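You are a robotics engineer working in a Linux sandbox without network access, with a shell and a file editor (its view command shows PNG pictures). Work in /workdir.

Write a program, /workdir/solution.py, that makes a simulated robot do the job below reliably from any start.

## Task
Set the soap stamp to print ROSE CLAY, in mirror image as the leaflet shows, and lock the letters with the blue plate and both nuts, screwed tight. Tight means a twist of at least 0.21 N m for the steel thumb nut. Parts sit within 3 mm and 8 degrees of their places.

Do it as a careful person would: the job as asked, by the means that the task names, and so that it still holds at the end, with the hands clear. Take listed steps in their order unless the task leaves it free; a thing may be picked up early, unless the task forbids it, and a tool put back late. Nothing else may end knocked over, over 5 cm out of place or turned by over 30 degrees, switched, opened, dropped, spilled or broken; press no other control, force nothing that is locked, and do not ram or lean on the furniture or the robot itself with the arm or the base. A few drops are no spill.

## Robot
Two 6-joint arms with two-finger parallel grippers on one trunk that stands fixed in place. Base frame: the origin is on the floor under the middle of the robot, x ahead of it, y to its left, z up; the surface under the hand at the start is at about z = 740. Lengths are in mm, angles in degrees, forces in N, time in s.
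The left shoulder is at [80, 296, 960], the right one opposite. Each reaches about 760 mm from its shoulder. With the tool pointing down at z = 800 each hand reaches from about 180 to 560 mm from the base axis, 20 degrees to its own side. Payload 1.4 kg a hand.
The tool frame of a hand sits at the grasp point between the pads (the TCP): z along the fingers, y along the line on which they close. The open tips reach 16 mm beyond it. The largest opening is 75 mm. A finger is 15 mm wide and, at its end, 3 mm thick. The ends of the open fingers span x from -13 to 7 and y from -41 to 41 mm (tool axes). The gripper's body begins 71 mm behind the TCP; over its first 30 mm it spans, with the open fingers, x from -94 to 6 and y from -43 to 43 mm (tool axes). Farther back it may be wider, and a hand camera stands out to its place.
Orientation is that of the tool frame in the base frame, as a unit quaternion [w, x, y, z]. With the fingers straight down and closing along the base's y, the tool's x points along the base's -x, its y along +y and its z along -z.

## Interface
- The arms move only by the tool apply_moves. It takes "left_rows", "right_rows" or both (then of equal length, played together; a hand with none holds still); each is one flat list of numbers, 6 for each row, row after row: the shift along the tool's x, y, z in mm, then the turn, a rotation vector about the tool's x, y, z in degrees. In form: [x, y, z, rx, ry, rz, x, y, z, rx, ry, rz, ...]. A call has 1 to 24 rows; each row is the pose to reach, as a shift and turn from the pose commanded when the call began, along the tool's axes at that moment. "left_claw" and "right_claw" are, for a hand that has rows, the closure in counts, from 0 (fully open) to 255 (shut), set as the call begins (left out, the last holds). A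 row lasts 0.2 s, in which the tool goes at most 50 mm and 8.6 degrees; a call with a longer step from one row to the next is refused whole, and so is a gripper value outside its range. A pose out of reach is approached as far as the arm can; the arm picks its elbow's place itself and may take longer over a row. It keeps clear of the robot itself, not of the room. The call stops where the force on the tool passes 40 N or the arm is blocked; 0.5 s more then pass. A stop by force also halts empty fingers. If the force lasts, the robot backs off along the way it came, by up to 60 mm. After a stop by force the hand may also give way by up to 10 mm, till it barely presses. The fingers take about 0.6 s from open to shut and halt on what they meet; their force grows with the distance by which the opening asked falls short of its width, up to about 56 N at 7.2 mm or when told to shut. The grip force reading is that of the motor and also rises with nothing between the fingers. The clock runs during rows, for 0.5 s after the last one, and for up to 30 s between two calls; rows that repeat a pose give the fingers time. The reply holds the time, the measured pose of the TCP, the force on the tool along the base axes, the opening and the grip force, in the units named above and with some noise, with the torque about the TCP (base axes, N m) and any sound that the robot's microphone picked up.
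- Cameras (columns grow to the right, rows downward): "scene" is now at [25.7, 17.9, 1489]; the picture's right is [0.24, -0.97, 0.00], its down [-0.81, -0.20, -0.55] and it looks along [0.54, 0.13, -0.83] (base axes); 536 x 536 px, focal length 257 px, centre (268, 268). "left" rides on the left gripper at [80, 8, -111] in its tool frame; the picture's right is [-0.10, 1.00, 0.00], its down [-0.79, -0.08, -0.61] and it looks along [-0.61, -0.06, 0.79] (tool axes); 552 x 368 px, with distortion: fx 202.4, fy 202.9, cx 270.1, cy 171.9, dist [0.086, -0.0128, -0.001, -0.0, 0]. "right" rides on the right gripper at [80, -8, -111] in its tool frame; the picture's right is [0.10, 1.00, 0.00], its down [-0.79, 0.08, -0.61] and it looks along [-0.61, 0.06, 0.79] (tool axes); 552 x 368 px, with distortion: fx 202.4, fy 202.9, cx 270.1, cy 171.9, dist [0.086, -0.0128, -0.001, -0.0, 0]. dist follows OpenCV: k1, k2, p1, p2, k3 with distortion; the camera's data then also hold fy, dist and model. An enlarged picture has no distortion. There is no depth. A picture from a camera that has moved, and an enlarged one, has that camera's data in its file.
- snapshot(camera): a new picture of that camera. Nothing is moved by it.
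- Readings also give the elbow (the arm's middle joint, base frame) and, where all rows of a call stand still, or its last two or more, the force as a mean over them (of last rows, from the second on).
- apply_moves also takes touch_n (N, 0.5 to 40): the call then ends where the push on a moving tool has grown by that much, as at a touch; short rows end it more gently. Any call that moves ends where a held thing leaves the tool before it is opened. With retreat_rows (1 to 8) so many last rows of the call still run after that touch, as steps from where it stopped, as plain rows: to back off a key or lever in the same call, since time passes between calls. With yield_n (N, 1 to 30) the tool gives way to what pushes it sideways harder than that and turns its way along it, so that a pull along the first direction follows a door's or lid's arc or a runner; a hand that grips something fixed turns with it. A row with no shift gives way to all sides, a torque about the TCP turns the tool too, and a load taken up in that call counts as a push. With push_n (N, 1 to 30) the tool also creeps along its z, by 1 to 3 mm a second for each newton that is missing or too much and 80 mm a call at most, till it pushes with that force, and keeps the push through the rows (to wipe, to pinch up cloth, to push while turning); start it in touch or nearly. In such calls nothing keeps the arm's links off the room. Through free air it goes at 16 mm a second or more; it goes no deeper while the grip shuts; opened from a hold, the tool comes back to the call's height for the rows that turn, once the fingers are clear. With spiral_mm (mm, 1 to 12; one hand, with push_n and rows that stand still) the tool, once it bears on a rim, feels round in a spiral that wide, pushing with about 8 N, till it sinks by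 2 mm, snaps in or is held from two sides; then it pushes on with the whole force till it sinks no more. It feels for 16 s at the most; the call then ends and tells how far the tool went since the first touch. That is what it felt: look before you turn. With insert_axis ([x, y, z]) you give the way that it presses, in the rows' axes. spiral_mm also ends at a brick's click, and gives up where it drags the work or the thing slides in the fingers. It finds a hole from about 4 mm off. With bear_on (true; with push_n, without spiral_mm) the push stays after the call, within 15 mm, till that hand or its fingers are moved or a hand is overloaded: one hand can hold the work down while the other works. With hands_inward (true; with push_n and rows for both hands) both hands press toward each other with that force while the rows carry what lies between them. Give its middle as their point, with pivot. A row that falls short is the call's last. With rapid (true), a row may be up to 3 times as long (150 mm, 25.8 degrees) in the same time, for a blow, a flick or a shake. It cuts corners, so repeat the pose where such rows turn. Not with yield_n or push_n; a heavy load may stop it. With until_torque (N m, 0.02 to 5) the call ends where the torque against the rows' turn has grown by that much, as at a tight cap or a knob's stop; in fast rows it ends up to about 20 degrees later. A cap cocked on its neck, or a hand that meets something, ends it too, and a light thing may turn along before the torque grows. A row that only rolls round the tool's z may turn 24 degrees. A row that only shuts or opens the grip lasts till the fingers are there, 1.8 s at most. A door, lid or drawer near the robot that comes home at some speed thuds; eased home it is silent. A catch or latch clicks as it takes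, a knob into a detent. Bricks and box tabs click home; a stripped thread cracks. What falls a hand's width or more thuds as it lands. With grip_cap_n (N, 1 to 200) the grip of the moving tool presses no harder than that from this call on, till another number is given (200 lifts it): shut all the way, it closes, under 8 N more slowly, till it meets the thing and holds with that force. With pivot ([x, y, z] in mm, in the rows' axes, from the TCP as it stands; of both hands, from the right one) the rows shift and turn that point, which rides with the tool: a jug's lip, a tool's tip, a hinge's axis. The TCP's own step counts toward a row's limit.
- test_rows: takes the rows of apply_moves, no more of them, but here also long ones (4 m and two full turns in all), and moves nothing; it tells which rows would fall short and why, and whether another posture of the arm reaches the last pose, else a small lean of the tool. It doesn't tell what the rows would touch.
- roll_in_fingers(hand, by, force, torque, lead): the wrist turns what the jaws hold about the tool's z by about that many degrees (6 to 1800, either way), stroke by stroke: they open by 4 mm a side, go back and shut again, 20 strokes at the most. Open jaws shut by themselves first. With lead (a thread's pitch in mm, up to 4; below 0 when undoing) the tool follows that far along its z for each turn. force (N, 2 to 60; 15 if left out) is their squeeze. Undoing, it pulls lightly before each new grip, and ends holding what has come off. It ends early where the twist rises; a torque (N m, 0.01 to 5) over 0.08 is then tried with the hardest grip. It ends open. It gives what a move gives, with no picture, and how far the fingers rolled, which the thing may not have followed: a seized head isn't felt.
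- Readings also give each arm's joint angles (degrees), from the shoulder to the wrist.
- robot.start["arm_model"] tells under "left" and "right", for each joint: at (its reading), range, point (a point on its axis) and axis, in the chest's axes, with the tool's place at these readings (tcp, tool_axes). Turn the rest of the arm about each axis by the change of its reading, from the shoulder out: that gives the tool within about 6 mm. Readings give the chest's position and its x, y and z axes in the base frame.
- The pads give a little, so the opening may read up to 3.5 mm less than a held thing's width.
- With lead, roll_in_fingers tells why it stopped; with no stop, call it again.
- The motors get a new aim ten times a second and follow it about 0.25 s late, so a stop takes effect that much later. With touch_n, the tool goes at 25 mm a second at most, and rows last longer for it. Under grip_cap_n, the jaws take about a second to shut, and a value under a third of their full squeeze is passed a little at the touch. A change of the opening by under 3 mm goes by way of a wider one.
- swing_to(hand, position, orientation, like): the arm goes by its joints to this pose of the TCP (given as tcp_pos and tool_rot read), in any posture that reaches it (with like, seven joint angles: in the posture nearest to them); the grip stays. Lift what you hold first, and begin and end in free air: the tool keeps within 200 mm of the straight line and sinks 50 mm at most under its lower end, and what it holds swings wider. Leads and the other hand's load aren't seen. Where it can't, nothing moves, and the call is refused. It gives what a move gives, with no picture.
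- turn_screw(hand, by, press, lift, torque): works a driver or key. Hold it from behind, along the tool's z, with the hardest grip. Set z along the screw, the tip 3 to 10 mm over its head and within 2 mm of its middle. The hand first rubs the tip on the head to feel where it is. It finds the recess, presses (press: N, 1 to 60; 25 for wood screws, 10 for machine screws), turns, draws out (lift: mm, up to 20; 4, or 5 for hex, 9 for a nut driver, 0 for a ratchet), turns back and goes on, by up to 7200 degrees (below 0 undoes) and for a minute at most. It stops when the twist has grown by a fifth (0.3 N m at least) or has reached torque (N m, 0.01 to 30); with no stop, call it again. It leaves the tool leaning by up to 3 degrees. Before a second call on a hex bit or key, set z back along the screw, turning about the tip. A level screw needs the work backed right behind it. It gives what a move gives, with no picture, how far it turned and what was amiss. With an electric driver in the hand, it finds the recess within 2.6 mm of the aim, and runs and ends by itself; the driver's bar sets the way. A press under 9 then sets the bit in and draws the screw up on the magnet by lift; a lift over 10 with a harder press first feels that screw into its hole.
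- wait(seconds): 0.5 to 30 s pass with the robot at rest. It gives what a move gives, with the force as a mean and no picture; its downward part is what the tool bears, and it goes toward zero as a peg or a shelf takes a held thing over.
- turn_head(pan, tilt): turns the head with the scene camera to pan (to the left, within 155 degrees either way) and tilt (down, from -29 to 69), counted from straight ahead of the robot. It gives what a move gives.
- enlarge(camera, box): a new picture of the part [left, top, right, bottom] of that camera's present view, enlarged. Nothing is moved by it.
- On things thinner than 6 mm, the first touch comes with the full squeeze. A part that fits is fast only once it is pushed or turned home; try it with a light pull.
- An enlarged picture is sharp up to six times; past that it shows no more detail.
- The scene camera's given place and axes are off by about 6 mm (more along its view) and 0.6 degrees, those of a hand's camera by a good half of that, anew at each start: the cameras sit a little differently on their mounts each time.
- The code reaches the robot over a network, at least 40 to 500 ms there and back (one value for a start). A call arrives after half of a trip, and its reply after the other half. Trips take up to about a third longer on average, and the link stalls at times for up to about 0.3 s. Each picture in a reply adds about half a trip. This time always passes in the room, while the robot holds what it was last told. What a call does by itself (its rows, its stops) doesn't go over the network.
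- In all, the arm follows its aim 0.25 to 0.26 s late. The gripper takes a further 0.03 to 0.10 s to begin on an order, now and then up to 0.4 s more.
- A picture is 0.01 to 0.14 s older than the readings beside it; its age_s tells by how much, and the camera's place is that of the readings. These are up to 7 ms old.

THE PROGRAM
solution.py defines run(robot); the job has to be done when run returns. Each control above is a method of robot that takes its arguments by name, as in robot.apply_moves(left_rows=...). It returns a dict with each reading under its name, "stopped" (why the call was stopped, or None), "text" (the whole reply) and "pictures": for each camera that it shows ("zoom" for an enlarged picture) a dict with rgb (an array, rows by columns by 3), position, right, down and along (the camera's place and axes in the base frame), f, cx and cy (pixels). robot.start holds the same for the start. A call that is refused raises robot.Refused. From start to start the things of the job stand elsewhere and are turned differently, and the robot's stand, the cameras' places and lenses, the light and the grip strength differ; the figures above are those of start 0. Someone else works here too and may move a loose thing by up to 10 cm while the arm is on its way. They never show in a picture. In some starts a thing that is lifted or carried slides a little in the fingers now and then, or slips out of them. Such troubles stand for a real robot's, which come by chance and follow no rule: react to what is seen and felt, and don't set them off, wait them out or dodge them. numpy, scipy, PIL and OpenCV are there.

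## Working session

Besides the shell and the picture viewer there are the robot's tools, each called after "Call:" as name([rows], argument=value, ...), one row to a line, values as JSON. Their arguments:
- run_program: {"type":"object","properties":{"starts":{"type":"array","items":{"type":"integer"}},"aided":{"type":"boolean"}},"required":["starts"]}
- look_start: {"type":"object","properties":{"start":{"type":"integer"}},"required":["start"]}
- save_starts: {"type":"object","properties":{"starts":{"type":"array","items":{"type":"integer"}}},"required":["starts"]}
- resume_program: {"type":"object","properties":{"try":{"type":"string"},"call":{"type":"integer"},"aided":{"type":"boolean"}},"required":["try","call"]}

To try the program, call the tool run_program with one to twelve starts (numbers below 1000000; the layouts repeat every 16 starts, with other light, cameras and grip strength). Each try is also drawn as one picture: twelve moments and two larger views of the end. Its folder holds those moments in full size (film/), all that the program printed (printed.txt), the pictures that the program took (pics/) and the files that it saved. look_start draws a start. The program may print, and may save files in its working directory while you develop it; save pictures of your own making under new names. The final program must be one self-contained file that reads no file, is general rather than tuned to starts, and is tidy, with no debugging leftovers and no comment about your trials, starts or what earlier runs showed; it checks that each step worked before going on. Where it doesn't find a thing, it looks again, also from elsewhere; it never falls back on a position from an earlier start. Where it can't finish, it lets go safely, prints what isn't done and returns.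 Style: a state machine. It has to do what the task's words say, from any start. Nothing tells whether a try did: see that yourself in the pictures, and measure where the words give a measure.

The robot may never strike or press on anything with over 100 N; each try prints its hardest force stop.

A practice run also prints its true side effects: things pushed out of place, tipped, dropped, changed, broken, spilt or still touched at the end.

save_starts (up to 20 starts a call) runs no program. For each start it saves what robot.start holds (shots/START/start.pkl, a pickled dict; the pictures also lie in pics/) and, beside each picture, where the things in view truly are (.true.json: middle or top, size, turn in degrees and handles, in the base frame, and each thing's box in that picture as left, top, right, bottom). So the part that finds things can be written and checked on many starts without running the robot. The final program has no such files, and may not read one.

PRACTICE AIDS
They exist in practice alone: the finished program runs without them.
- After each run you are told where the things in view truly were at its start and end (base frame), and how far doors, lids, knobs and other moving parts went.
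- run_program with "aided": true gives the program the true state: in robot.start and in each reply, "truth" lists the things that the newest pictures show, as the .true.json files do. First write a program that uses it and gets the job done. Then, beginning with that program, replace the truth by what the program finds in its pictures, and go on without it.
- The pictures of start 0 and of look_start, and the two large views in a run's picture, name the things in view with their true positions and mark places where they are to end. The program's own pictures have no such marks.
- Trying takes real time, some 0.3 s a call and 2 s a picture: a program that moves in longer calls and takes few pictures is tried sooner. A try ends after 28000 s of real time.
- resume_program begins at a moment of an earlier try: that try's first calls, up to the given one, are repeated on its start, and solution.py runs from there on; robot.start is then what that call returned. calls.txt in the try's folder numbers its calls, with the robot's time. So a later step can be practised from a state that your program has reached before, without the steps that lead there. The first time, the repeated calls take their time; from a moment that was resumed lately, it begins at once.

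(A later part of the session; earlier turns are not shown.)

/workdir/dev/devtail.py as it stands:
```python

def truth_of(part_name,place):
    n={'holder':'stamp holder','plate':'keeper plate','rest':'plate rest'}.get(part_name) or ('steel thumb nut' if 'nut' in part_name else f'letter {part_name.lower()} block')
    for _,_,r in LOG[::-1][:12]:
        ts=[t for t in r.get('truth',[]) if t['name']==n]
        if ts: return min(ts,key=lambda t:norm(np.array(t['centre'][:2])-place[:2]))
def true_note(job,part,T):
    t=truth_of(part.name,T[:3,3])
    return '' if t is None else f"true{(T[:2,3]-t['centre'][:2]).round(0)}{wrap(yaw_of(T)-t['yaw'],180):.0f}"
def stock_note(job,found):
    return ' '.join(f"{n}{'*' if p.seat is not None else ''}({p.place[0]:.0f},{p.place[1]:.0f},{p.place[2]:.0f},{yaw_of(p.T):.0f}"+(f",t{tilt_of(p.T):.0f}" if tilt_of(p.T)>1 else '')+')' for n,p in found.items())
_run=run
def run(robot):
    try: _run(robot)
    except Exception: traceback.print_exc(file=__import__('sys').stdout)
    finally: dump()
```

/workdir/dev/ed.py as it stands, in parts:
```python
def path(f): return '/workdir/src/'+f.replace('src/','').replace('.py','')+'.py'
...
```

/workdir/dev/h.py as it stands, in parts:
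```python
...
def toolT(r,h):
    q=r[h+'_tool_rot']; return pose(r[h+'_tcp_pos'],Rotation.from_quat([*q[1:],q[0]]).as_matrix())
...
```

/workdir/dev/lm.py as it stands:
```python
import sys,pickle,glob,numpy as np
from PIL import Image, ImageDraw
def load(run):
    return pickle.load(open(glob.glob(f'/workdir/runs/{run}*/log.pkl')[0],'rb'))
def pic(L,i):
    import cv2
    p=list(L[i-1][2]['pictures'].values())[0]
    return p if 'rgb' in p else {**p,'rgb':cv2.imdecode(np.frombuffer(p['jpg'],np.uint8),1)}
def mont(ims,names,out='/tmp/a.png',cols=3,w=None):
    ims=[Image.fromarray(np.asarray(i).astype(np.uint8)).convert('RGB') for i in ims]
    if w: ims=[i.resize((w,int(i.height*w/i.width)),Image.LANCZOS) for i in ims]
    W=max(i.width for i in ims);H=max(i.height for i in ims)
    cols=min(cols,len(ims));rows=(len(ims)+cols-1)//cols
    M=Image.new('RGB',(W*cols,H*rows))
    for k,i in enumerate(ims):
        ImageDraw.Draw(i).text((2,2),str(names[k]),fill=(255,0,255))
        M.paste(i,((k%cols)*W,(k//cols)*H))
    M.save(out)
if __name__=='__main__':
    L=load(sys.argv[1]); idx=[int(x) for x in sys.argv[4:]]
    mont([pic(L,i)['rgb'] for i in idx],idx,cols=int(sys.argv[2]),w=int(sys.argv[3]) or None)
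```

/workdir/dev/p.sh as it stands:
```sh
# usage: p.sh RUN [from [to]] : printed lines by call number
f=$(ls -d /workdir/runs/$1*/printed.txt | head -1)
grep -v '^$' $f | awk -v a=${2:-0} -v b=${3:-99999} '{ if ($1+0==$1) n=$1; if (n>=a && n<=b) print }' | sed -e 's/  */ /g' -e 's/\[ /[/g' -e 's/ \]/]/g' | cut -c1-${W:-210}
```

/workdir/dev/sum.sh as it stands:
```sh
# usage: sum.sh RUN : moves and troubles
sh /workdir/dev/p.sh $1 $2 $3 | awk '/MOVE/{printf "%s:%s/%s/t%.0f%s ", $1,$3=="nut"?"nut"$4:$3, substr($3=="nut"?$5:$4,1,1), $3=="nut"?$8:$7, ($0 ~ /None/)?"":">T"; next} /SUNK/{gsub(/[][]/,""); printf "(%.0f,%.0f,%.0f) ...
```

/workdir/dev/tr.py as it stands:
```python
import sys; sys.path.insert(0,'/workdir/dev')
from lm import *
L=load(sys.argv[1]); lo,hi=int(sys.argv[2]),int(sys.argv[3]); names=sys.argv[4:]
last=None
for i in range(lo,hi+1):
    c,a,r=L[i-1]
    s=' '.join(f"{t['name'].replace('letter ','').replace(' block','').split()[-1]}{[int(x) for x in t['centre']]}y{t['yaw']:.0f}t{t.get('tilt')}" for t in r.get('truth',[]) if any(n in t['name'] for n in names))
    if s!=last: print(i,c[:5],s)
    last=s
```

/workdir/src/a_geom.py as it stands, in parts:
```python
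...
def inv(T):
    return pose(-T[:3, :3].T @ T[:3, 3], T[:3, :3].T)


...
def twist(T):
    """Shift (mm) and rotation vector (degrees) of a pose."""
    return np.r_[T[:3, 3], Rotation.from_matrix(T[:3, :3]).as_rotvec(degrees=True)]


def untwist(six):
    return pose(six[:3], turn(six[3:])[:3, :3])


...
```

```bash
cd /workdir; for s in 17 18 19 20 22 23 24 25 27 28 29 31; do echo "== $s"; sh dev/sum.sh 023_start$s | cut -c1-700; done
```

```text
== 17
2:SURVEY 16:R/l/t40>T 31:R/l/t20 (-2,3,12) 44:R/l/t19 (2,-1,1) 53:O/l/t20 (-1,0,1) 67:S/l/t20 (2,0,1) 80:E/l/t10 (-1,-0,-1) 93:C/l/t10 (-0,0,-2) 107:L/l/t40>T 118:L/l/t20 (0,0,-1) 132:A/l/t20 (1,1,-1) 146:Y/l/t30 (0,-1,-0) 159:SURVEY 170:plate/r/t40 174:plate/r/t40 (-6,-8,21) 187:plate/r/t40>T 194:plate/l/t0 (1,-0,-0) 216:nut1/r/t40>T 228:nut1/l/t10 (1,0,6) 245:TIGHTEN 272:nut2/l/t48>T 284:nut2/l/t10 (-0,3,6) 300:TIGHTEN 327:TIGHTEN 335:SURVEY 
   !! not seen: nut 1, nut 2
346:SURVEY 
   !! not seen: nut 1, nut 2
358:SURVEY 
   !! not seen: nut 1, nut 2

   !! decide: no way found to move plate
370:SURVEY 
   !! not seen: nut 1, nut 2

   !! decide: no way found to move plate
382:SURVEY 
   !! not seen: nut 1, nut 2

   !! decide: no way found to move plate
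394:SURVEY 
   !! not seen: nut 1, nut 2

   !! decide: no way found to move plate
406:SURVEY 
   !! not seen: nut 1, nut 2

   !! decide: no way found to move plate
418:SURVEY 
   !! not seen: nut 1, nut 2

   !! decide: no way found to move plate
430:SURVEY 
   !! not seen: nut 1, nut 2

   !! decide: no way found to move plate
442:SURVEY 
   !! not seen: nut 1, nut 2

   !! decide: no way found to move plate
454:SURVEY 
   !! not seen: nut 1, nut 2

   !! decide: no way found to move plate
466:SURVEY 
   !! not seen: nut 1, nut 2

   !! decide: no way found to move plate

   !! not done: plate, nut 1, nut 2

== 18
2:SURVEY 16:DRAG 20:DRAG 
   !! drag: stopped in row 5 (left hand): the arm was blocked; the commanded pose is now the measured one
30:SURVEY 41:DRAG 
   !! drag: stopped in row 3 (left hand): the arm was blocked; the commanded pose is now the measured one
49:SURVEY 60:R/r/t20>T 75:R/l/t20 (0,1,1) 90:O/l/t40>T 103:O/l/t20 (-1,0,-0) 116:S/l/t30 (2,-1,-0) 130:E/l/t20>T 143:E/l/t20 (-1,0,-0) 156:C/l/t20 (-1,0,0) 169:L/r/t20>T 181:L/l/t20 (-1,1,-0) 195:A/l/t20 (-0,-0,-1) 212:Y/l/t56>T 223:Y/l/t20 (-1,0,-1) 236:SURVEY 247:plate/r/t30>T 260:plate/l/t0 (3,2,-1) 283:nut1/r/t10>T 296:nut1/l/t10 (0,-1,6) 313:TIGHTEN 342:nut2/r/t40>T 354:nut2/l/t10 (-1,-2,5) 371:TIGHTEN 405:TIGHTEN 413:SURVEY 
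== 19
2:SURVEY 16:A/l/t20>T 31:DRAG 44:SURVEY 55:R/l/t10 (1,-1,-2) 69:O/l/t30 (0,0,-1) 83:S/l/t20 (0,0,-1) 98:E/r/t48>T 116:E/l/t20 (-1,-0,-0) 131:C/l/t30 (-0,-0,-1) 146:L/l/t20 (-0,-1,-0) 159:A/l/t20 (-0,-1,-2) 172:Y/l/t20 (-1,-1,-2) 186:SURVEY 197:plate/l/t20 (1,1,2) 
   !! press_plate: stopped in row 2 (left hand): the force on the tool passed its limit at 40 N (the readings are fr
214:SURVEY 225:nut1/l/t10 (-0,-3,5) 240:TIGHTEN 269:nut2/l/t56>T 282:nut2/l/t10 (0,-2,4) 298:TIGHTEN 325:TIGHTEN 333:SURVEY 
== 20
2:SURVEY 16:nut1/l/t10>T 33:DRAG 51:SURVEY 62:R/l/t10 (-0,-0,-1) 76:O/l/t20 (-0,1,-1) 91:S/l/t30 (2,-1,-0) 105:E/l/t10 (-1,-1,-2) 118:C/l/t20>T 130:C/l/t20 (1,-1,-0) 146:L/l/t20>T 159:L/l/t20 (0,-1,-1) 173:A/l/t20 (-0,-1,-1) 187:Y/r/t30 (0,-0,-1) 205:SURVEY 216:plate/r/t0 (0,-1,4) 
   !! press_plate: stopped in row 2 (right hand): the force on the tool passed its limit at 40 N (the readings are f
234:SURVEY 245:nut1/l/t10 (5,-1,5) 261:TIGHTEN 288:nut2/l/t10 (2,-0,4) 306:TIGHTEN 335:TIGHTEN 
   !! check_nut: the nut is not seen down on the plate
344:SURVEY 355:TIGHTEN 
   !! tighten: the jaws have lost the nut
361:SURVEY 372:TIGHTEN 379:SURVEY 
== 22
2:SURVEY 16:R/l/t20>T 33:DRAG 
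   !! drag: stopped in row 5 (left hand): the arm was blocked; the commanded pose is now the measured one
41:SURVEY 52:DRAG 
   !! drag: stopped in row 5 (left hand): the arm was blocked; the commanded pose is now the measured one
60:SURVEY 71:R/l/t20 (-1,0,1) 84:O/l/t20 
   !! pick: the jaws have missed O
91:SURVEY 
   !! not seen: O
102:SURVEY 
   !! not seen: O
114:SURVEY 
   !! not seen: O

   !! not done: O, S, E, C, L, A, Y, plate, nut 1, nut 2

== 23
2:SURVEY 16:R/l/t30 24:R/l/t29 (3,1,0) 37:O/r/t20 (-1,3,-0) 59:S/r/t48>T 74:S/r/t20 (-0,1,-1) 88:E/l/t20 (-0,1,-1) 104:C/l/t10 (1,2,-1) 118:L/r/t30>T 131:L/l/t20 (-0,0,-1) 145:A/l/t20 (0,1,-0) 159:Y/l/t30>T 172:Y/r/t20 (-1,-0,-1) 187:SURVEY 198:plate/r/t10 (-2,1,4) 219:nut1/l/t10 (2,2,5) 235:TIGHTEN 264:nut2/l/t10 (3,1,6) 279:TIGHTEN 308:TIGHTEN 315:SURVEY 
== 24
2:SURVEY 16:R/l/t48>T 32:R/r/t20 (-1,2,-0) 52:O/l/t30 (-1,1,-1) 66:S/r/t30 (-2,0,1) 81:E/l/t30>T 95:E/r/t20 (-1,1,1) 109:C/l/t20>T 121:C/r/t20 (0,2,0) 135:L/r/t20 (-1,0,0) 148:A/l/t20>T 161:A/r/t20 (-0,1,-1) 175:Y/l/t30>T 189:Y/r/t20 (-1,0,-1) 203:SURVEY 214:plate/r/t40 (3,-1,16) 233:plate/r/t37 (1,2,4) 248:nut1/r/t10 (-1,-1,6) 263:TIGHTEN 289:nut2/r/t30 (-2,1,7) 305:TIGHTEN 342:TIGHTEN 349:SURVEY 
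== 25
2:SURVEY 16:E/l/t20>T 33:L/l/t20>T 45:DRAG 
   !! drag: stopped in row 5 (left hand): the arm was blocked; the commanded pose is now the measured one
53:SURVEY 64:DRAG 
   !! drag: stopped in row 5 (left hand): the arm was blocked; the commanded pose is now the measured one
72:SURVEY 83:R/l/t48>T 96:R/l/t20 (-1,1,0) 110:O/r/t40>T 126:O/l/t20 (-1,0,1) 143:S/r/t40>T 148:S/r/t39>T 160:S/l/t20 (2,-1,1) 176:E/l/t20 180:E/l/t21 (-2,1,1) 193:C/l/t20 (-2,0,1) 207:L/l/t20 (-2,1,1) 220:A/l/t20 (-0,0,-0) 235:Y/l/t20 (-1,1,-0) 248:SURVEY 259:plate/r/t10>T 273:plate/l/t0 (-1,-0,-0) 296:nut1/l/t10 
   !! pick: nut 1 is not where it was
304:SURVEY 315:nut1/l/t10 (-0,-3,6) 333:TIGHTEN 361:nut2/l/t10 (-0,-2,6) 380:TIGHTEN 412:TIGHTEN 423:SURVEY 
== 27
2:SURVEY 16:DRAG 20:DRAG 
   !! drag: stopped in row 5 (left hand): the arm was blocked; the commanded pose is now the measured one
28:SURVEY 39:R/l/t20 (-2,-1,1) 52:O/r/t48>T 70:O/l/t20 (-0,-1,-2) 86:S/r/t20 (-1,-0,-2) 100:E/r/t20>T 111:E/l/t20 (-1,1,-0) 127:C/r/t56>T 143:C/l/t20 (-1,-2,-1) 157:L/l/t20 (-2,0,0) 170:A/l/t30 (-2,-1,-1) 183:Y/r/t20 (-0,0,-3) 197:SURVEY 208:plate/r/t40 (0,-1,2) 231:nut1/r/t10 
   !! pick: the jaws have missed nut 1
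238:SURVEY 249:nut1/r/t10 (-0,-1,6) 266:TIGHTEN 295:nut2/l/t40>T 308:nut2/l/t10 (-2,-0,5) 323:TIGHTEN 350:TIGHTEN 358:SURVEY 
== 28
2:SURVEY 16:Y/l/t20>T 22:Y/r/t21>T 39:DRAG 54:SURVEY 65:R/l/t20 (-2,0,1) 80:O/l/t56>T 94:O/l/t20 (-3,0,9) 106:O/l/t19 (-2,0,-0) 115:S/r/t20 (-1,-2,0) 129:E/l/t40>T 141:E/l/t20 (-1,3,-0) 154:C/l/t20 (-2,1,1) 168:L/l/t48>T 180:L/l/t20 (-7,2,8) 192:L/l/t18 (-20,2,0) 
   !! set_letter: L is not seen in its pocket
203:SURVEY 
   !! not seen: L
214:SURVEY 
   !! not seen: L
226:SURVEY 
   !! not seen: L

   !! not done: L, A, Y, plate, nut 1, nut 2

== 29
2:SURVEY 16:R/l/t10 (-2,-3,6) 34:R/l/t7 (1,2,-0) 43:O/l/t56>T 49:O/l/t53>T 61:O/l/t20 (-1,2,0) 74:S/l/t20 (1,-2,0) 87:E/l/t30 91:E/l/t30 (0,-1,0) 106:C/l/t10 110:C/l/t10 (-1,2,11) 124:C/l/t10 (3,1,10) 132:C/l/t10 (1,0,-1) 141:L/l/t10 (2,-1,1) 158:A/l/t20 162:A/l/t30 (0,-1,1) 177:Y/l/t56>T 
   !! decide: no way found to move Y
184:SURVEY 
   !! survey: stopped in row 15 (left hand): the arm was blocked; the commanded pose is now the measured one
186:SURVEY 197:Y/l/t56>T 
   !! decide: no way found to move Y
205:SURVEY 
   !! survey: stopped in row 15 (left hand): the arm was blocked; the commanded pose is now the measured one
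207:SURVEY 218:Y/l/t56>T 
   !! decide: no way found to move Y
225:SURVEY 
   !! decide: no way found to move Y
236:SURVEY 
   !! decide: no way found to move Y
246:SURVEY 
   !! decide: no way found to move Y
256:SURVEY 
   !! decide: no way found to move Y
266:SURVEY 
   !! decide: no way found to move Y

   !! not done: Y, plate, nut 1, nut 2

== 31
2:SURVEY 16:nut2/l/t10>T 
   !! pick: nut 2 is not where it was
27:SURVEY 38:nut2/l/t10>T 50:DRAG 63:SURVEY 74:R/l/t56>T 85:R/l/t20 (1,-0,1) 98:O/l/t20 (-1,-0,0) 111:S/l/t48>T 123:S/l/t20 (1,-0,0) 136:E/l/t20 (-0,-1,-1) 150:C/l/t48>T 152:C/l/t44>T 163:C/l/t20 (1,-0,0) 176:L/l/t20 (0,-0,-1) 190:A/l/t20 (1,0,-0) 203:Y/l/t10 (-0,-1,-1) 218:SURVEY 229:plate/r/t30 237:plate/r/t30 (3,-0,18) 250:plate/r/t30 (-2,-0,4) 265:nut1/r/t10 (1,2,7) 281:TIGHTEN 307:nut2/l/t10 (1,0,6) 323:TIGHTEN 
   !! tighten: stopped in row 5 (left hand): the held thing left the tool; the commanded pose is now the measured on
352:SURVEY 363:TIGHTEN 370:TIGHTEN 377:SURVEY 
```

```bash
cd /workdir && cat > dev/q.sh <<'E'
sh /workdir/dev/p.sh $1 $2 $3 | grep -v 'letter [ROSECLAY] .*brass\|innov\|STATE\|refit' | sed "s/{'stops so far.*//" | cut -c1-${W:-175}
E
sh dev/q.sh 023_start22 84 92; python3 dev/tr.py 023_start22 84 92 'o block'; sh dev/q.sh 023_start27 231 238; python3 dev/tr.py 023_start27 231 240 'nut';  sh dev/q.sh 023_start28 168 203; python3 dev/tr.py 023_start28 168 203 'l block' holder
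```

```text
84 sight holder 8 0.82 173 [1.62 1.15 0.53 0.01 0.31 0.31]
84 MOVE O left 0.37 tilt 20.01 None
85 114.4s l n9 {'left_claw': 133} [569.1 324.4 808.1] err [1.6 0.5 0.7] [0.1 -0.4 -0.2] F [0.1 -0.1 1.] op 36.3 
86 sight O 15 0.91 74 [1.68 2.27 -2.16 0.1 0.69 3.67]
87 116.7s l n7 {} [565.5 321.4 775.3] err [2.8 -1.3 4.4] [-0.3 -0.6 -0.] F [-1.2 -0.7 0.5] op 36.3 
88 117.8s l n2 {} [566.1 322.7 773.5] err [4.5 -1.6 6.3] [-0.3 -0.8 0.] F [0.5 -0.6 -0.2] op 36.3 
89 118.8s l n2 {} [562.3 323.1 768.1] err [2.5 -1.5 2.5] [-0.3 -0.4 -0.] F [-4.4 -1.1 1.5] op 36.3 
90 121.4s l n9 {'grip_cap_n': 200, 'left_claw': 255} [561.7 322.2 846.2] err [1.4 -2.4 -3.3] [-0.3 0.3 -0.1] F [-1.2 0. -1.1] op 0.0 
pick: the jaws have missed O
91 123.9s l n6 {'left_claw': 221} [561.9 323.1 847.4] err [1.6 -1.5 -2.2] [-0.3 0.3 0.1] F [4.4 0.2 -1.] op 10.0 
92 127.0s l n12 {'left_claw': 0} [254.4 483. 963.7] err [4.4 2.9 3.8] [-0.2 -0.3 -0.1] F [2.7 2. 0.9] op 74.7 
84 enlar o[572, 310, 755]y-31t0
90 apply o[590, 250, 753]y72t90
91 apply o[617, 259, 747]y120t90
231 sight holder 8 0.94 127 [1.07 2.53 -0.2 4.92 -0.06 0.33]
231 rim 0.96 78 [0. -0.01 0.14 0.01 0.02 0.02] plate 0.97 [-0.28 -0.78 23.15 0.01 -0.03 0.]
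231 plate height 0.01
231 MOVE nut 1 right 0.1 tilt 10.0 None
232 480.8s r n15 {'right_claw': 85} [478.3 -265.9 810.3] err [0.2 -4.3 3.4] [0.1 -0.3 0.] F [-2.5 0. 0.6] op 50.0 
233 sight nut 1 15 0.91 60 [-2.28 -4.73 -3.95 -0.5 0.58 -0.]
234 484.0s r n8 {} [478.1 -259.9 760.7] err [1.6 -0.2 2.2] [0.2 -0.5 -0.1] F [-6.5 -1.1 2.1] op 50.0 
235 485.4s r n2 {} [474.6 -262.6 758.7] err [-0.5 1. -0.9] [0.2 0. 0.] F [1.5 0.2 -0.3] op 50.0 
236 486.7s r n2 {} [475.5 -264. 761.4] err [-1.6 0.8 -1.4] [0.1 0.2 -0.1] F [-1.1 0.1 -1.7] op 50.0 
237 489.6s r n8 {'grip_cap_n': 200, 'right_claw': 255} [476.3 -263.3 850.4] err [-1.6 1.4 -3.] [0.1 0.3 0.] F [-1.3 0.5 -1.1] op 0.0 
pick: the jaws have missed nut 1
238 492.0s r n6 {'right_claw': 221} [476.5 -263.4 850.5] err [-1.4 1.3 -2.9] [0.1 0.3 0.] F [-0.6 -0.2 -0.8] op 10.1 
231 enlar nut[602, -39, 749]y-62t0 nut[471, -266, 749]y-24t0
234 apply nut[602, -39, 749]y-62t0 nut[534, -333, 749]y-25t0
168 sight holder 8 0.93 120 [-0.4 -0.64 0.15 -0.26 0.03 -0.03]
168 MOVE L left 3.78 tilt 47.99 [436.15 152. 740. -0. -0. -90.]
169 278.4s l n14 {'left_claw': 133} [683.5 65.6 813.] err [1.1 -1.2 7.2] [-0.1 -0.4 0.2] F [-2.2 0.9 1.6] op 35.9 
170 sight L 15 0.98 64 [1.69 -2.1 -0.61 1.16 0.11 -1.17]
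171 280.8s l n7 {} [676.9 64.8 766.8] err [-1.3 -2.4 2.7] [0.1 -0.1 0.] F [-3.7 1.4 3.1] op 35.9 
172 281.8s l n2 {} [680.7 66.1 771.] err [0.1 -2.3 3.8] [-0.1 -0.4 0.1] F [-4.4 1.2 0.9] op 35.9 
173 284.4s l n9 {'grip_cap_n': 200, 'left_claw': 255} [678. 68.3 829.4] err [-2.9 0.2 -7.9] [0.3 0.8 -0.] F [0.6 0.2 -1.1] op 13.0 
174 287.3s l n11 {} [428.9 153.5 810.9] err [-0.3 1.5 -1.] [0. 0.4 -0.] F [-1.2 0.7 1.4] op 13.0 
175 held L 0.86 28 [0.3 -1.53 -0.34 -1.91 -0.36 0.15] open 13.0
176 289.7s l n7 {} [428.7 151.9 774.8] err [-1.5 1.2 -0.2] [0. 0.4 0.] F [0.2 -0.2 0.4] op 13.0 
177 291.1s l n4 {} [433.5 149.3 772.] err [3.1 -1.4 6.2] [-0.6 -0.8 -0.] F [-1.8 1. 2.6] op 13.0 
177 TOUCH [-2.36 -2.84 2.76 0.38 -0.79 -0.43]
178 292.2s l n2 {} [434.2 149.3 772.7] err [0.7 0. 0.7] [0.1 0. 0.1] F [1.5 -0.7 -0.6] op 13.0 
179 294.6s l n8 {'left_claw': 133} [434.5 148.6 810.] err [0.6 -0.5 -0.7] [0.1 0. -0.1] F [-1.1 0.7 0.1] op 35.9 
180 sight L 15 0.98 50 [0.19 1.32 0.46 0.72 0.17 0.14]
180 MOVE L left 0.08 tilt 20.0 None
181 299.5s l n19 {'left_claw': 133} [443.1 150.7 811.1] err [1.6 -1.6 3.8] [-0. -0.4 -0.2] F [1.8 -0.8 0.9] op 35.9 
182 sight L 15 0.92 52 [-1.01 -1. -0.01 -0.13 -0.12 -0.57]
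183 301.9s l n7 {} [440.9 153.7 774.4] err [1.7 -0.9 4.3] [-0.1 -0.6 -0.1] F [0.7 -0.8 0.4] op 35.9 
184 304.3s l n8 {'grip_cap_n': 200, 'left_claw': 255} [438.9 155.1 846.] err [-1. 0.9 -3.4] [0.4 0.4 -0.1] F [0.5 0.3 -1.2] op 13.0 
185 309.6s l n23 {} [350. -36.9 829.7] err [-0.6 1.4 1.4] [-0. 0.4 -0.2] F [1.2 -1.7 0.2] op 13.0 
186 held L 0.93 37 [-1.01 0.01 2.46 -0.28 -1.61 0.] open 13.0
187 sight holder 12 0.93 127 [0.17 -1.5 -0. 0.45 0.05 0.17]
188 312.0s l n6 {} [354.4 -40.5 805.7] err [0. -0.4 2.8] [-0.2 -0.1 -0.1] F [-0.9 -0.4 0.] op 13.0 
189 sight holder 8 0.9 115 [2.53 0.72 -0.29 0.91 -0.36 0.09]
189 hover est-plan [-1.9 -2.3 1.5] true-est [1. -0.6 -1.5] tilt 17/16
190 315.0s l n19 {} [345.9 -33.1 789.] err [-6.3 -10.3 29.9] [-7.6 -18. -0.2] F [4. -2.4 2.1] op 13.0 {'left hand out of reach, approached as far as the arm can': "row 10 (row
190 REACH out of reach, approached as far as the arm can: row 10 (row 10: the arm would meet the robot's body; short by 10.0 mm and 2.0 degr
190 SUNK [-6.83 1.52 7.67 -10.96 -11.85 -0.63]
191 315.8s l n4 {} [345.9 -33.1 789.] err [0. 0. 0.] [-0. 0. 0.1] F [3.8 -2.4 2.4] op 13.0 {'left hand out of reach, approached as far as the arm can': "row 1 (row 1: the arm 
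191 REACH out of reach, approached as far as the arm can: row 1 (row 1: the arm would meet the robot's body; short by 10.0 mm and 6.0 degree
192 317.5s l n5 {} [333.3 -20.9 803.6] err [-12.1 12.1 -21.7] [3.7 4.2 -0.8] F [4.2 -6.5 -3.3] op 13.0 
192 MOVE L left 0.35 tilt 18.48 None
193 320.1s l n10 {} [341.3 -28.8 822.3] err [-12.9 8. -5.1] [2.9 2.7 -0.8] F [-0.9 2.8 0.1] op 13.0 
194 held L 0.98 37 [-0.01 -0.01 0.04 -0.09 -0.23 -0.02] open 13.0
195 sight holder 12 0.96 130 [-2.66 1.92 0.68 -0.09 0.17 -0.5]
196 322.3s l n5 {} [345.7 -34. 807.] err [-12.3 8.2 -2.5] [2.5 2.2 -1.1] F [-1.9 3.2 0.] op 13.0 
197 sight holder 8 0.98 109 [-0.31 -0.46 1.2 -0.75 -0.04 -0.11]
197 hover est-plan [-5.4 5.8 2.4] true-est [1.5 -0.2 -1.5] tilt 19/18
198 327.1s l n19 {} [342.5 -39.8 783.1] err [-9.6 -14.4 19.] [-3. 0.6 -0.6] F [-2.4 -0.2 6.9] op 13.0 
198 SUNK [-19.87 2.46 0.03 1.05 3.13 -0.57]
199 328.1s l n2 {} [340.3 -42. 784.3] err [-2.3 -2.2 1.3] [-0.4 -0.2 -0.1] F [3.8 -5.2 1.4] op 13.0 
200 330.6s l n8 {'left_claw': 180} [332. -30.5 826.3] err [-10.7 9.7 -7.5] [3. 2.1 -0.6] F [-0.5 0.7 -1.2] op 22.1 
201 sight holder 8 0.93 111 [-0.12 -0.49 0.01 0.52 0.03 0.]
set_letter: L is not seen in its pocket
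202 331.9s l n2 {} [326.7 -26.6 826.9] err [-5.3 3.9 0.2] [1.2 1.1 -0.7] F [0.9 -0.6 0.7] op 22.1 
203 333.9s l n7 {'left_claw': 146} [324.7 -25.4 843.] err [-7.4 5.2 -4.7] [2. 1.5 -0.7] F [0.5 -0.5 -0.5] op 32.0 
168 enlar holder[347, -28, 759]y27t0 l[689, 54, 755]y-106t0
173 apply holder[347, -28, 759]y27t0 l[684, 56, 812]y-107t2
174 apply holder[347, -28, 759]y27t0 l[438, 144, 793]y-91t2
176 apply holder[347, -28, 759]y27t0 l[439, 143, 758]y-91t1
177 apply holder[347, -28, 759]y27t0 l[444, 140, 756]y-91t2
179 apply holder[347, -28, 759]y27t0 l[445, 140, 755]y-91t0
184 apply holder[347, -28, 759]y27t0 l[442, 141, 827]y-91t1
185 apply holder[347, -28, 759]y27t0 l[359, -42, 814]y28t16
188 apply holder[347, -28, 759]y27t0 l[362, -47, 789]y28t16
190 apply holder[347, -28, 759]y27t0 l[360, -38, 775]y28t15
192 apply holder[347, -28, 759]y27t0 l[343, -26, 787]y26t10
193 apply holder[347, -28, 759]y27t0 l[348, -29, 806]y25t18
196 apply holder[347, -28, 759]y27t0 l[352, -34, 791]y24t18
197 enlar holder[347, -28, 759]y27t0 l[352, -34, 790]y24t18
198 apply holder[347, -28, 759]y27t0 l[346, -47, 767]y26t5
200 apply holder[347, -28, 759]y27t0 l[346, -48, 766]y27t0
```

```bash
cd /workdir && python3 - <<'E'
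import sys; sys.path.insert(0,'/workdir/dev')
from h import *
L=load('023_start28')
C=toolT(L[187][2],'left')
for i in range(190,206):
    c,a,r=L[i-1]
    if c!='apply_moves' or 'left_rows' not in a: continue
    rows=np.array(a['left_rows']).reshape(-1,6); C=C@untwist(rows[-1]); R=toolT(r,'left')
    print(i,len(rows),rows[-1].round(1),'R',R[:3,3],'off',(R[:3,3]-C[:3,3]).round(1),twist(R@inv(C))[3:].round(1),r['left_joint angles'],[v for k,v in r.items() if 'reach' in k])
E
sed -n '/def play/,/def line/p' src/d_arm.py
```

```text
190 19 [ 17.9  26.   35.7 -13.5  14.    5.9] R [340.5 -55.5 799.5] off [-6.4 -9.8 27.2] [ -7.5 -17.9  -0.1] [58.2, 36.6, 0.0, 101.7, 24.4, 122.0, 81.3] ["row 10 (row 10: the arm would meet the robot's body; short by 10.0 mm and 2.0 degrees)"]
191 4 [ -1.2  -5.6 -31.7  13.6 -13.   -5.4] R [340.5 -55.5 799.5] off [-0.1  0.4 -2.7] [0.1 0.1 0.2] [58.2, 36.6, 0.0, 101.7, 24.4, 122.0, 81.3] ["row 1 (row 1: the arm would meet the robot's body; short by 10.0 mm and 6.0 degrees)"]
192 5 [-19.1  -7.6 -28.3   0.    0.    0. ] R [328.4 -43.4 812.8] off [-12.1  12.4 -24.4] [ 3.9  4.3 -0.7] [58.1, 35.1, 0.0, 99.1, 33.5, 120.2, 80.7] []
193 10 [-18.8 -25.9  -7.9 -15.6  -3.3   6.3] R [335.9 -52.2 827.5] off [-23.6  18.7 -32.1] [ 6.8  7.  -1.5] [59.5, 56.4, 0.0, 58.2, 75.2, 124.8, 84.6] []
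196 5 [  7.5 -10.7  13.4   0.5   0.    0.1] R [339.7 -57.4 812.6] off [-26.1  21.1 -31.2] [ 6.8  6.8 -1.8] [59.4, 58.3, 0.0, 57.9, 72.7, 124.8, 83.8] []
198 19 [23.7 10.3 41.6  7.  14.  -1.8] R [338.3 -62.3 788.6] off [-27.    1.9  -8.3] [ 1.3  5.2 -1.5] [53.9, 48.2, 0.0, 79.4, 48.1, 108.3, 77.5] []
199 2 [  7.1  -8.3 -23.2   2.5   1.8  -0.3] R [336.  -64.5 789.9] off [-18.3  12.9 -26.1] [ 3.8  4.5 -0.9] [54.3, 47.8, 0.0, 79.9, 47.7, 108.3, 77.8] []
200 8 [-16.1  -0.3 -47.3   0.    0.    0. ] R [327.6 -52.6 831.1] off [-22.6  21.1 -34.6] [ 7.2  6.8 -1.4] [54.3, 45.0, 0.0, 74.9, 59.4, 108.3, 77.3] []
202 2 [ 4.3  7.   3.  -1.7  0.4  0.9] R [322.3 -48.7 831.3] off [-22.5  20.4 -29.4] [ 6.8  6.7 -1.8] [54.5, 45.0, 0.0, 74.8, 60.8, 108.2, 76.8] []
203 7 [ -6.5   1.2 -19.8   0.    0.    0. ] R [320.2 -47.4 847.3] off [-22.6  19.6 -34.1] [ 7.7  7.2 -1.7] [54.7, 44.5, 0.0, 72.1, 65.1, 108.3, 77.0] []
204 17 [-166.1  521.   -26.6    3.3   14.5   25.2] R [260.6 482.1 972.7] off [ 5.1 10.5 46.1] [ 7.2  7.1 -1.7] [-33.9, 3.7, 0.0, 102.6, 70.2, 94.5, -36.5] []
    def play(self, aims, opening=None, **options):
        """Run through these aims (in terms of the readings), one row each or as many as the step needs."""
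        degrees = 21.0 if options.get('rapid') else 8.2
        aims = [row for A, B in zip([self.aim] + aims, aims) for row in self.line(A, B, 48.0, degrees)]
        if opening is not None:
            options[f'{self.name}_claw'] = int(round(np.clip(255 * (1 - opening / 75), 0, 255)))
        self.parked_at = None
        for part in np.array_split(np.arange(len(aims)), -(-len(aims) // 24)):
            rows = [float(v) for i in part for v in twist(inv(self.aim) @ aims[i])]
            reply = self.link('apply_moves', **{f'{self.name}_rows': rows}, **options)
            self.aim = aims[part[-1]]
            trace(self, reply)  # DEV
            if 'out of reach' in reply['text']: say('REACH', reply['text'][reply['text'].index('out of reach'):][:130])  # DEV
            if reply['stopped'] or 'out of reach' in reply['text']:
                self.aim, self.trust = self.reading if reply['stopped'] else self.aim, 0.0
            if reply['stopped']:
                if 'until_torque' in options and 'torque' in reply['stopped']:
                    break
                raise Trouble(reply['stopped'])
        return reply

    def settle(self):
        """A stop shifts the aim. It is found again as the mean of the places where the free tool comes to rest,
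        of which those with the arm stretched out count less."""
        weight = 1.0 if self.joints[2] > 70 else 0.15
        self.trust += weight
        self.aim = between(self.aim, self.reading, weight / self.trust)

    def line(self, start, end, step=45.0, degrees=8.0):
```

```bash
cd /workdir; ls; wc -l src/*.py dev/*; cat dev/mk.sh; cat src/a_geom.py src/c_parts.py
```

```text
dev
pics
runs
shots
solution.py
src
start0
    76 src/a_geom.py
   224 src/b_vision.py
    98 src/c_parts.py
   315 src/d_arm.py
   167 src/e_find.py
   382 src/f_plan.py
    90 src/g_stock.py
   495 src/h_job.py
    59 dev/base.py
    22 dev/devhead.py
    16 dev/devtail.py
    19 dev/drift.py
    46 dev/dry.py
     6 dev/ed.py
    18 dev/exp.py
    44 dev/exptools.py
    53 dev/h.py
    38 dev/kin.py
     0 dev/layouts.json
    21 dev/lm.py
     1 dev/mk.sh
     1 dev/mkexp.sh
    14 dev/mont.py
     3 dev/p.sh
    23 dev/plan_view.py
     1 dev/q.sh
    15 dev/rest.py
     2 dev/sum.sh
     9 dev/tr.py
  2258 total
cd /workdir; cat src/a_*.py dev/devhead.py src/[b-y]_*.py dev/devtail.py > solution.py; python3 -c "import ast;ast.parse(open('/workdir/solution.py').read())"; python3 -m pyflakes solution.py 2>/dev/null | head
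import collections
import copy
import functools
import itertools

import cv2
import numpy as np
from scipy.linalg import block_diag
from scipy.optimize import linear_sum_assignment
from scipy.spatial.transform import Rotation


# ---------------------------------------------------------------- poses

X, Y, Z = np.eye(3)


def pose(place=(0, 0, 0), axes=None):
    T = np.eye(4)
    T[:3, 3] = place
    if axes is not None:
        T[:3, :3] = axes
    return T


def shift(x=0.0, y=0.0, z=0.0):
    return pose((x, y, z))


def turn(axis, degrees=1.0):
    return pose(axes=cv2.Rodrigues(np.radians(degrees) * np.asarray(axis, float))[0])


def inv(T):
    return pose(-T[:3, :3].T @ T[:3, 3], T[:3, :3].T)


def carry(T, points):
    return np.asarray(points, float) @ T[:3, :3].T + T[:3, 3]


def twist(T):
    """Shift (mm) and rotation vector (degrees) of a pose."""
    return np.r_[T[:3, 3], Rotation.from_matrix(T[:3, :3]).as_rotvec(degrees=True)]


def untwist(six):
    return pose(six[:3], turn(six[3:])[:3, :3])


def flat(x, y, z, yaw):
    return shift(x, y, z) @ turn(Z, yaw)


def yaw_of(T):
    return np.degrees(np.arctan2(T[1, 0] - T[0, 1], T[0, 0] + T[1, 1]))


def tilt_of(T):
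    return np.degrees(np.arccos(np.clip(T[2, 2], -1, 1)))


def wrap(angle, period=360.0):
    return (angle + period / 2) % period - period / 2


def norm(v):
    return np.linalg.norm(v, axis=-1)


def unit(v):
    return v / (norm(v)[..., None] + 1e-9)


def corners(low, high):
    return np.array(list(itertools.product(*zip(low, high))), float)


# ---------------------------------------------------------------- the parts
# Each part's frame has its origin in the middle of its underside. The holder's red strip lies at its -y.

TABLE = 740.0
HOLDER_TOP, POCKET_DEPTH, STUD_X, STUD_TOP = 23.0, 12.0, 72.0, 37.0
FOOT_TOP, BLOCK_TOP, LETTER_TOP, PLATE_TOP, NUT_TOP, REST_TOP = 12.0, 29.3, 31.0, 6.0, 18.0, 16.0
POCKETS = {letter: np.array([28.5 - 19.0 * i, y]) for word, y in (('ROSE', 17.0), ('CLAY', -17.0))
           for i, letter in enumerate(word)}
FINGER = ((15.5, -6, 2.7), (-11, -25, 7.5), (-46, -55, 22), (-71, -94, 24))  # z, least x and thickness


def holder_shape():
    s, z = Shape(), HOLDER_TOP
    for centre in POCKETS.values():
        for out, along, reach, half in ((X, Y, 7.3, 9.3), (Y, X, 9.3, 7.3)):
            for side in (out, -out):
                for flare, drop, view in ((0.0, 0.7, dict(seen=-side)), (0.45, 0.0, dict(unseen=-side))):
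                    middle = np.r_[centre, z - drop] + (reach + flare) * side
                    s.line(middle - half * along, middle + half * along, -side, DARK, pitch=4, tag=10+(drop>0), **view)
    for a in (1, -1):
        s.line((a * 92, -38, z), (a * 92, 38, z), -a * X, ANY, pitch=4, tag=1)
        s.line((a * 92, -38, z), (a * 33, -38, z), Y, ANY, pitch=5, tag=2)
        s.line((a * 30, -32, z + 2), (a * 30, -38, z + 2), -a * X, RED, unseen=a * X, tag=30)
    s.line((-92, 38, z), (92, 38, z), -Y, ANY, pitch=5, tag=3)
    s.line((-30, -32, z + 2), (30, -32, z + 2), -Y, RED, unseen=Y, tag=31)
    s.line((-30, -32, z), (30, -32, z), Z, RED, seen=Y, tag=33)
    s.line((-30, -38, z + 2), (30, -38, z + 2), Y, RED, unseen=-Y, tag=32)
    return s.done()


def block_shape():
    s, fine = Shape(), dict(pitch=1.5, trim=1.0)
    s.frame((0, 0, BLOCK_TOP), 6.52, 6.52, 1, DARK, tag=1, **fine)
    for a in (1, -1):
        for out, along, reach, half in ((a * X, Y, 6.85, 8.85), (a * Y, X, 8.85, 6.85)):
            ends = [reach * out + b * half * along + 0.2 * Z for b in (1, -1)]
            s.line(*ends, Z, BRASS, seen=out, unseen=-Z, tag=2, **fine)
            s.line(*ends, -out, BRASS, seen=-Z, unseen=out, tag=3, **fine)
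            ends = [6.85 * (out + b * along) + (BLOCK_TOP - 0.2) * Z for b in (1, -1)]
            s.line(*ends, -Z, BRASS, seen=out, unseen=Z, tag=4, **fine)
        for b in (1, -1):
            for wide, low, high in ((8.85, 0, FOOT_TOP), (6.85, FOOT_TOP + 5, BLOCK_TOP)):
                ends = (a * 6.85, b * wide, low), (a * 6.85, b * wide, high)
                s.line(*ends, -b * Y, BRASS, seen=a * X, unseen=b * Y, tag=5+(low>0), **fine)
                s.line(*ends, -a * X, BRASS, seen=b * Y, unseen=a * X, tag=7+(low>0), **fine)
    return s.done()


def plate_shape(s=None, base=0.0):
    s, z = s or Shape(), base + PLATE_TOP
    for a in (1, -1):
        for height, view, into_x, into_y in ((z, 'unseen', -a * X, -a * Y), (base + 0.4, 'seen', Z, Z)):
            s.line((a * 88, -29, height), (a * 88, 29, height), into_x, BLUE, pitch=4, tag=1+10*(height<1), **{view: a * X})
            s.line((-88, a * 29, height), (88, a * 29, height), into_y, BLUE, pitch=4, tag=2+10*(height<1), **{view: a * Y})
        s.frame((0, a * 17, z), 37, 7.45, -1, BLUE, pitch=4, tag=3)
        s.ring((a * STUD_X, 0, z), 4.65, -1, BLUE, 12, tag=4)
    return s.done()


def rim_shape():
    """What shows of the holder with the plate on it."""
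    s, z = Shape(), HOLDER_TOP
    for a in (1, -1):
        s.line((a * 92, -38, z), (a * 92, 38, z), -a * X, ANY, seen=(a * .87, 0, .5), pitch=4, tag=21)
        s.line((a * 92, -38, z), (a * 33, -38, z), Y, ANY, seen=(0, -.6, .8), pitch=4, tag=22)
    s.line((-92, 38, z), (92, 38, z), -Y, ANY, seen=(0, .6, .8), pitch=4, tag=23)
    s.line((-30, -38, z + 2), (30, -38, z + 2), Y, RED, unseen=-Y, tag=32)
    return s.done()


def nut_shape():
    s = Shape()
    s.ring((0, 0, NUT_TOP), 13.7, 1, ANY, 40, tag=1)
    s.ring((0, 0, NUT_TOP), 4.41, -1, ANY, 20, tag=2)
    return s.done()


def finger_shape(opening):
    """The fingers as the hand's camera sees them, in the tool's frame."""
    s, h = Shape(), opening / 2
    for a in (1, -1):
        s.line((6.8, a * (h + 3.27), 11.6), (6.8, a * (h + 7.01), -9.4), -a * Y, DARK, seen=X, pitch=2, trim=0)
        s.line((6.8, a * (h + 8.83), -15.4), (6.8, a * (h + 15.47), -31.4), -a * Y, DARK, seen=X, pitch=2, trim=0)
        s.line((-8.7, a * h, 11.6), (-24.2, a * h, -10.4), a * Y, DARK, seen=-a * Y, pitch=3, trim=0)
        s.line((6.8, a * (h + .6), 14.6), (6.8, a * (h + 2), 14.6), -Z, DARK, seen=X, pitch=.7, trim=0, weight=4)
    return s.done()


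def finger_hulls(opening):
    """Convex pieces of the two fingers, in the tool's frame."""
    cuts = [[(x, y, z) for x in (back, 7) for y in (opening / 2, opening / 2 + thick)] for z, back, thick in FINGER]
    return [np.array(a + b) * (1, side, 1) for a, b in zip(cuts, cuts[1:]) for side in (1, -1)]


SHAPES = {'holder': holder_shape(), 'block': block_shape(), 'plate': plate_shape(), 'nut': nut_shape(),
          'rim': rim_shape(), 'covered': plate_shape(rim_shape(), HOLDER_TOP)}
```

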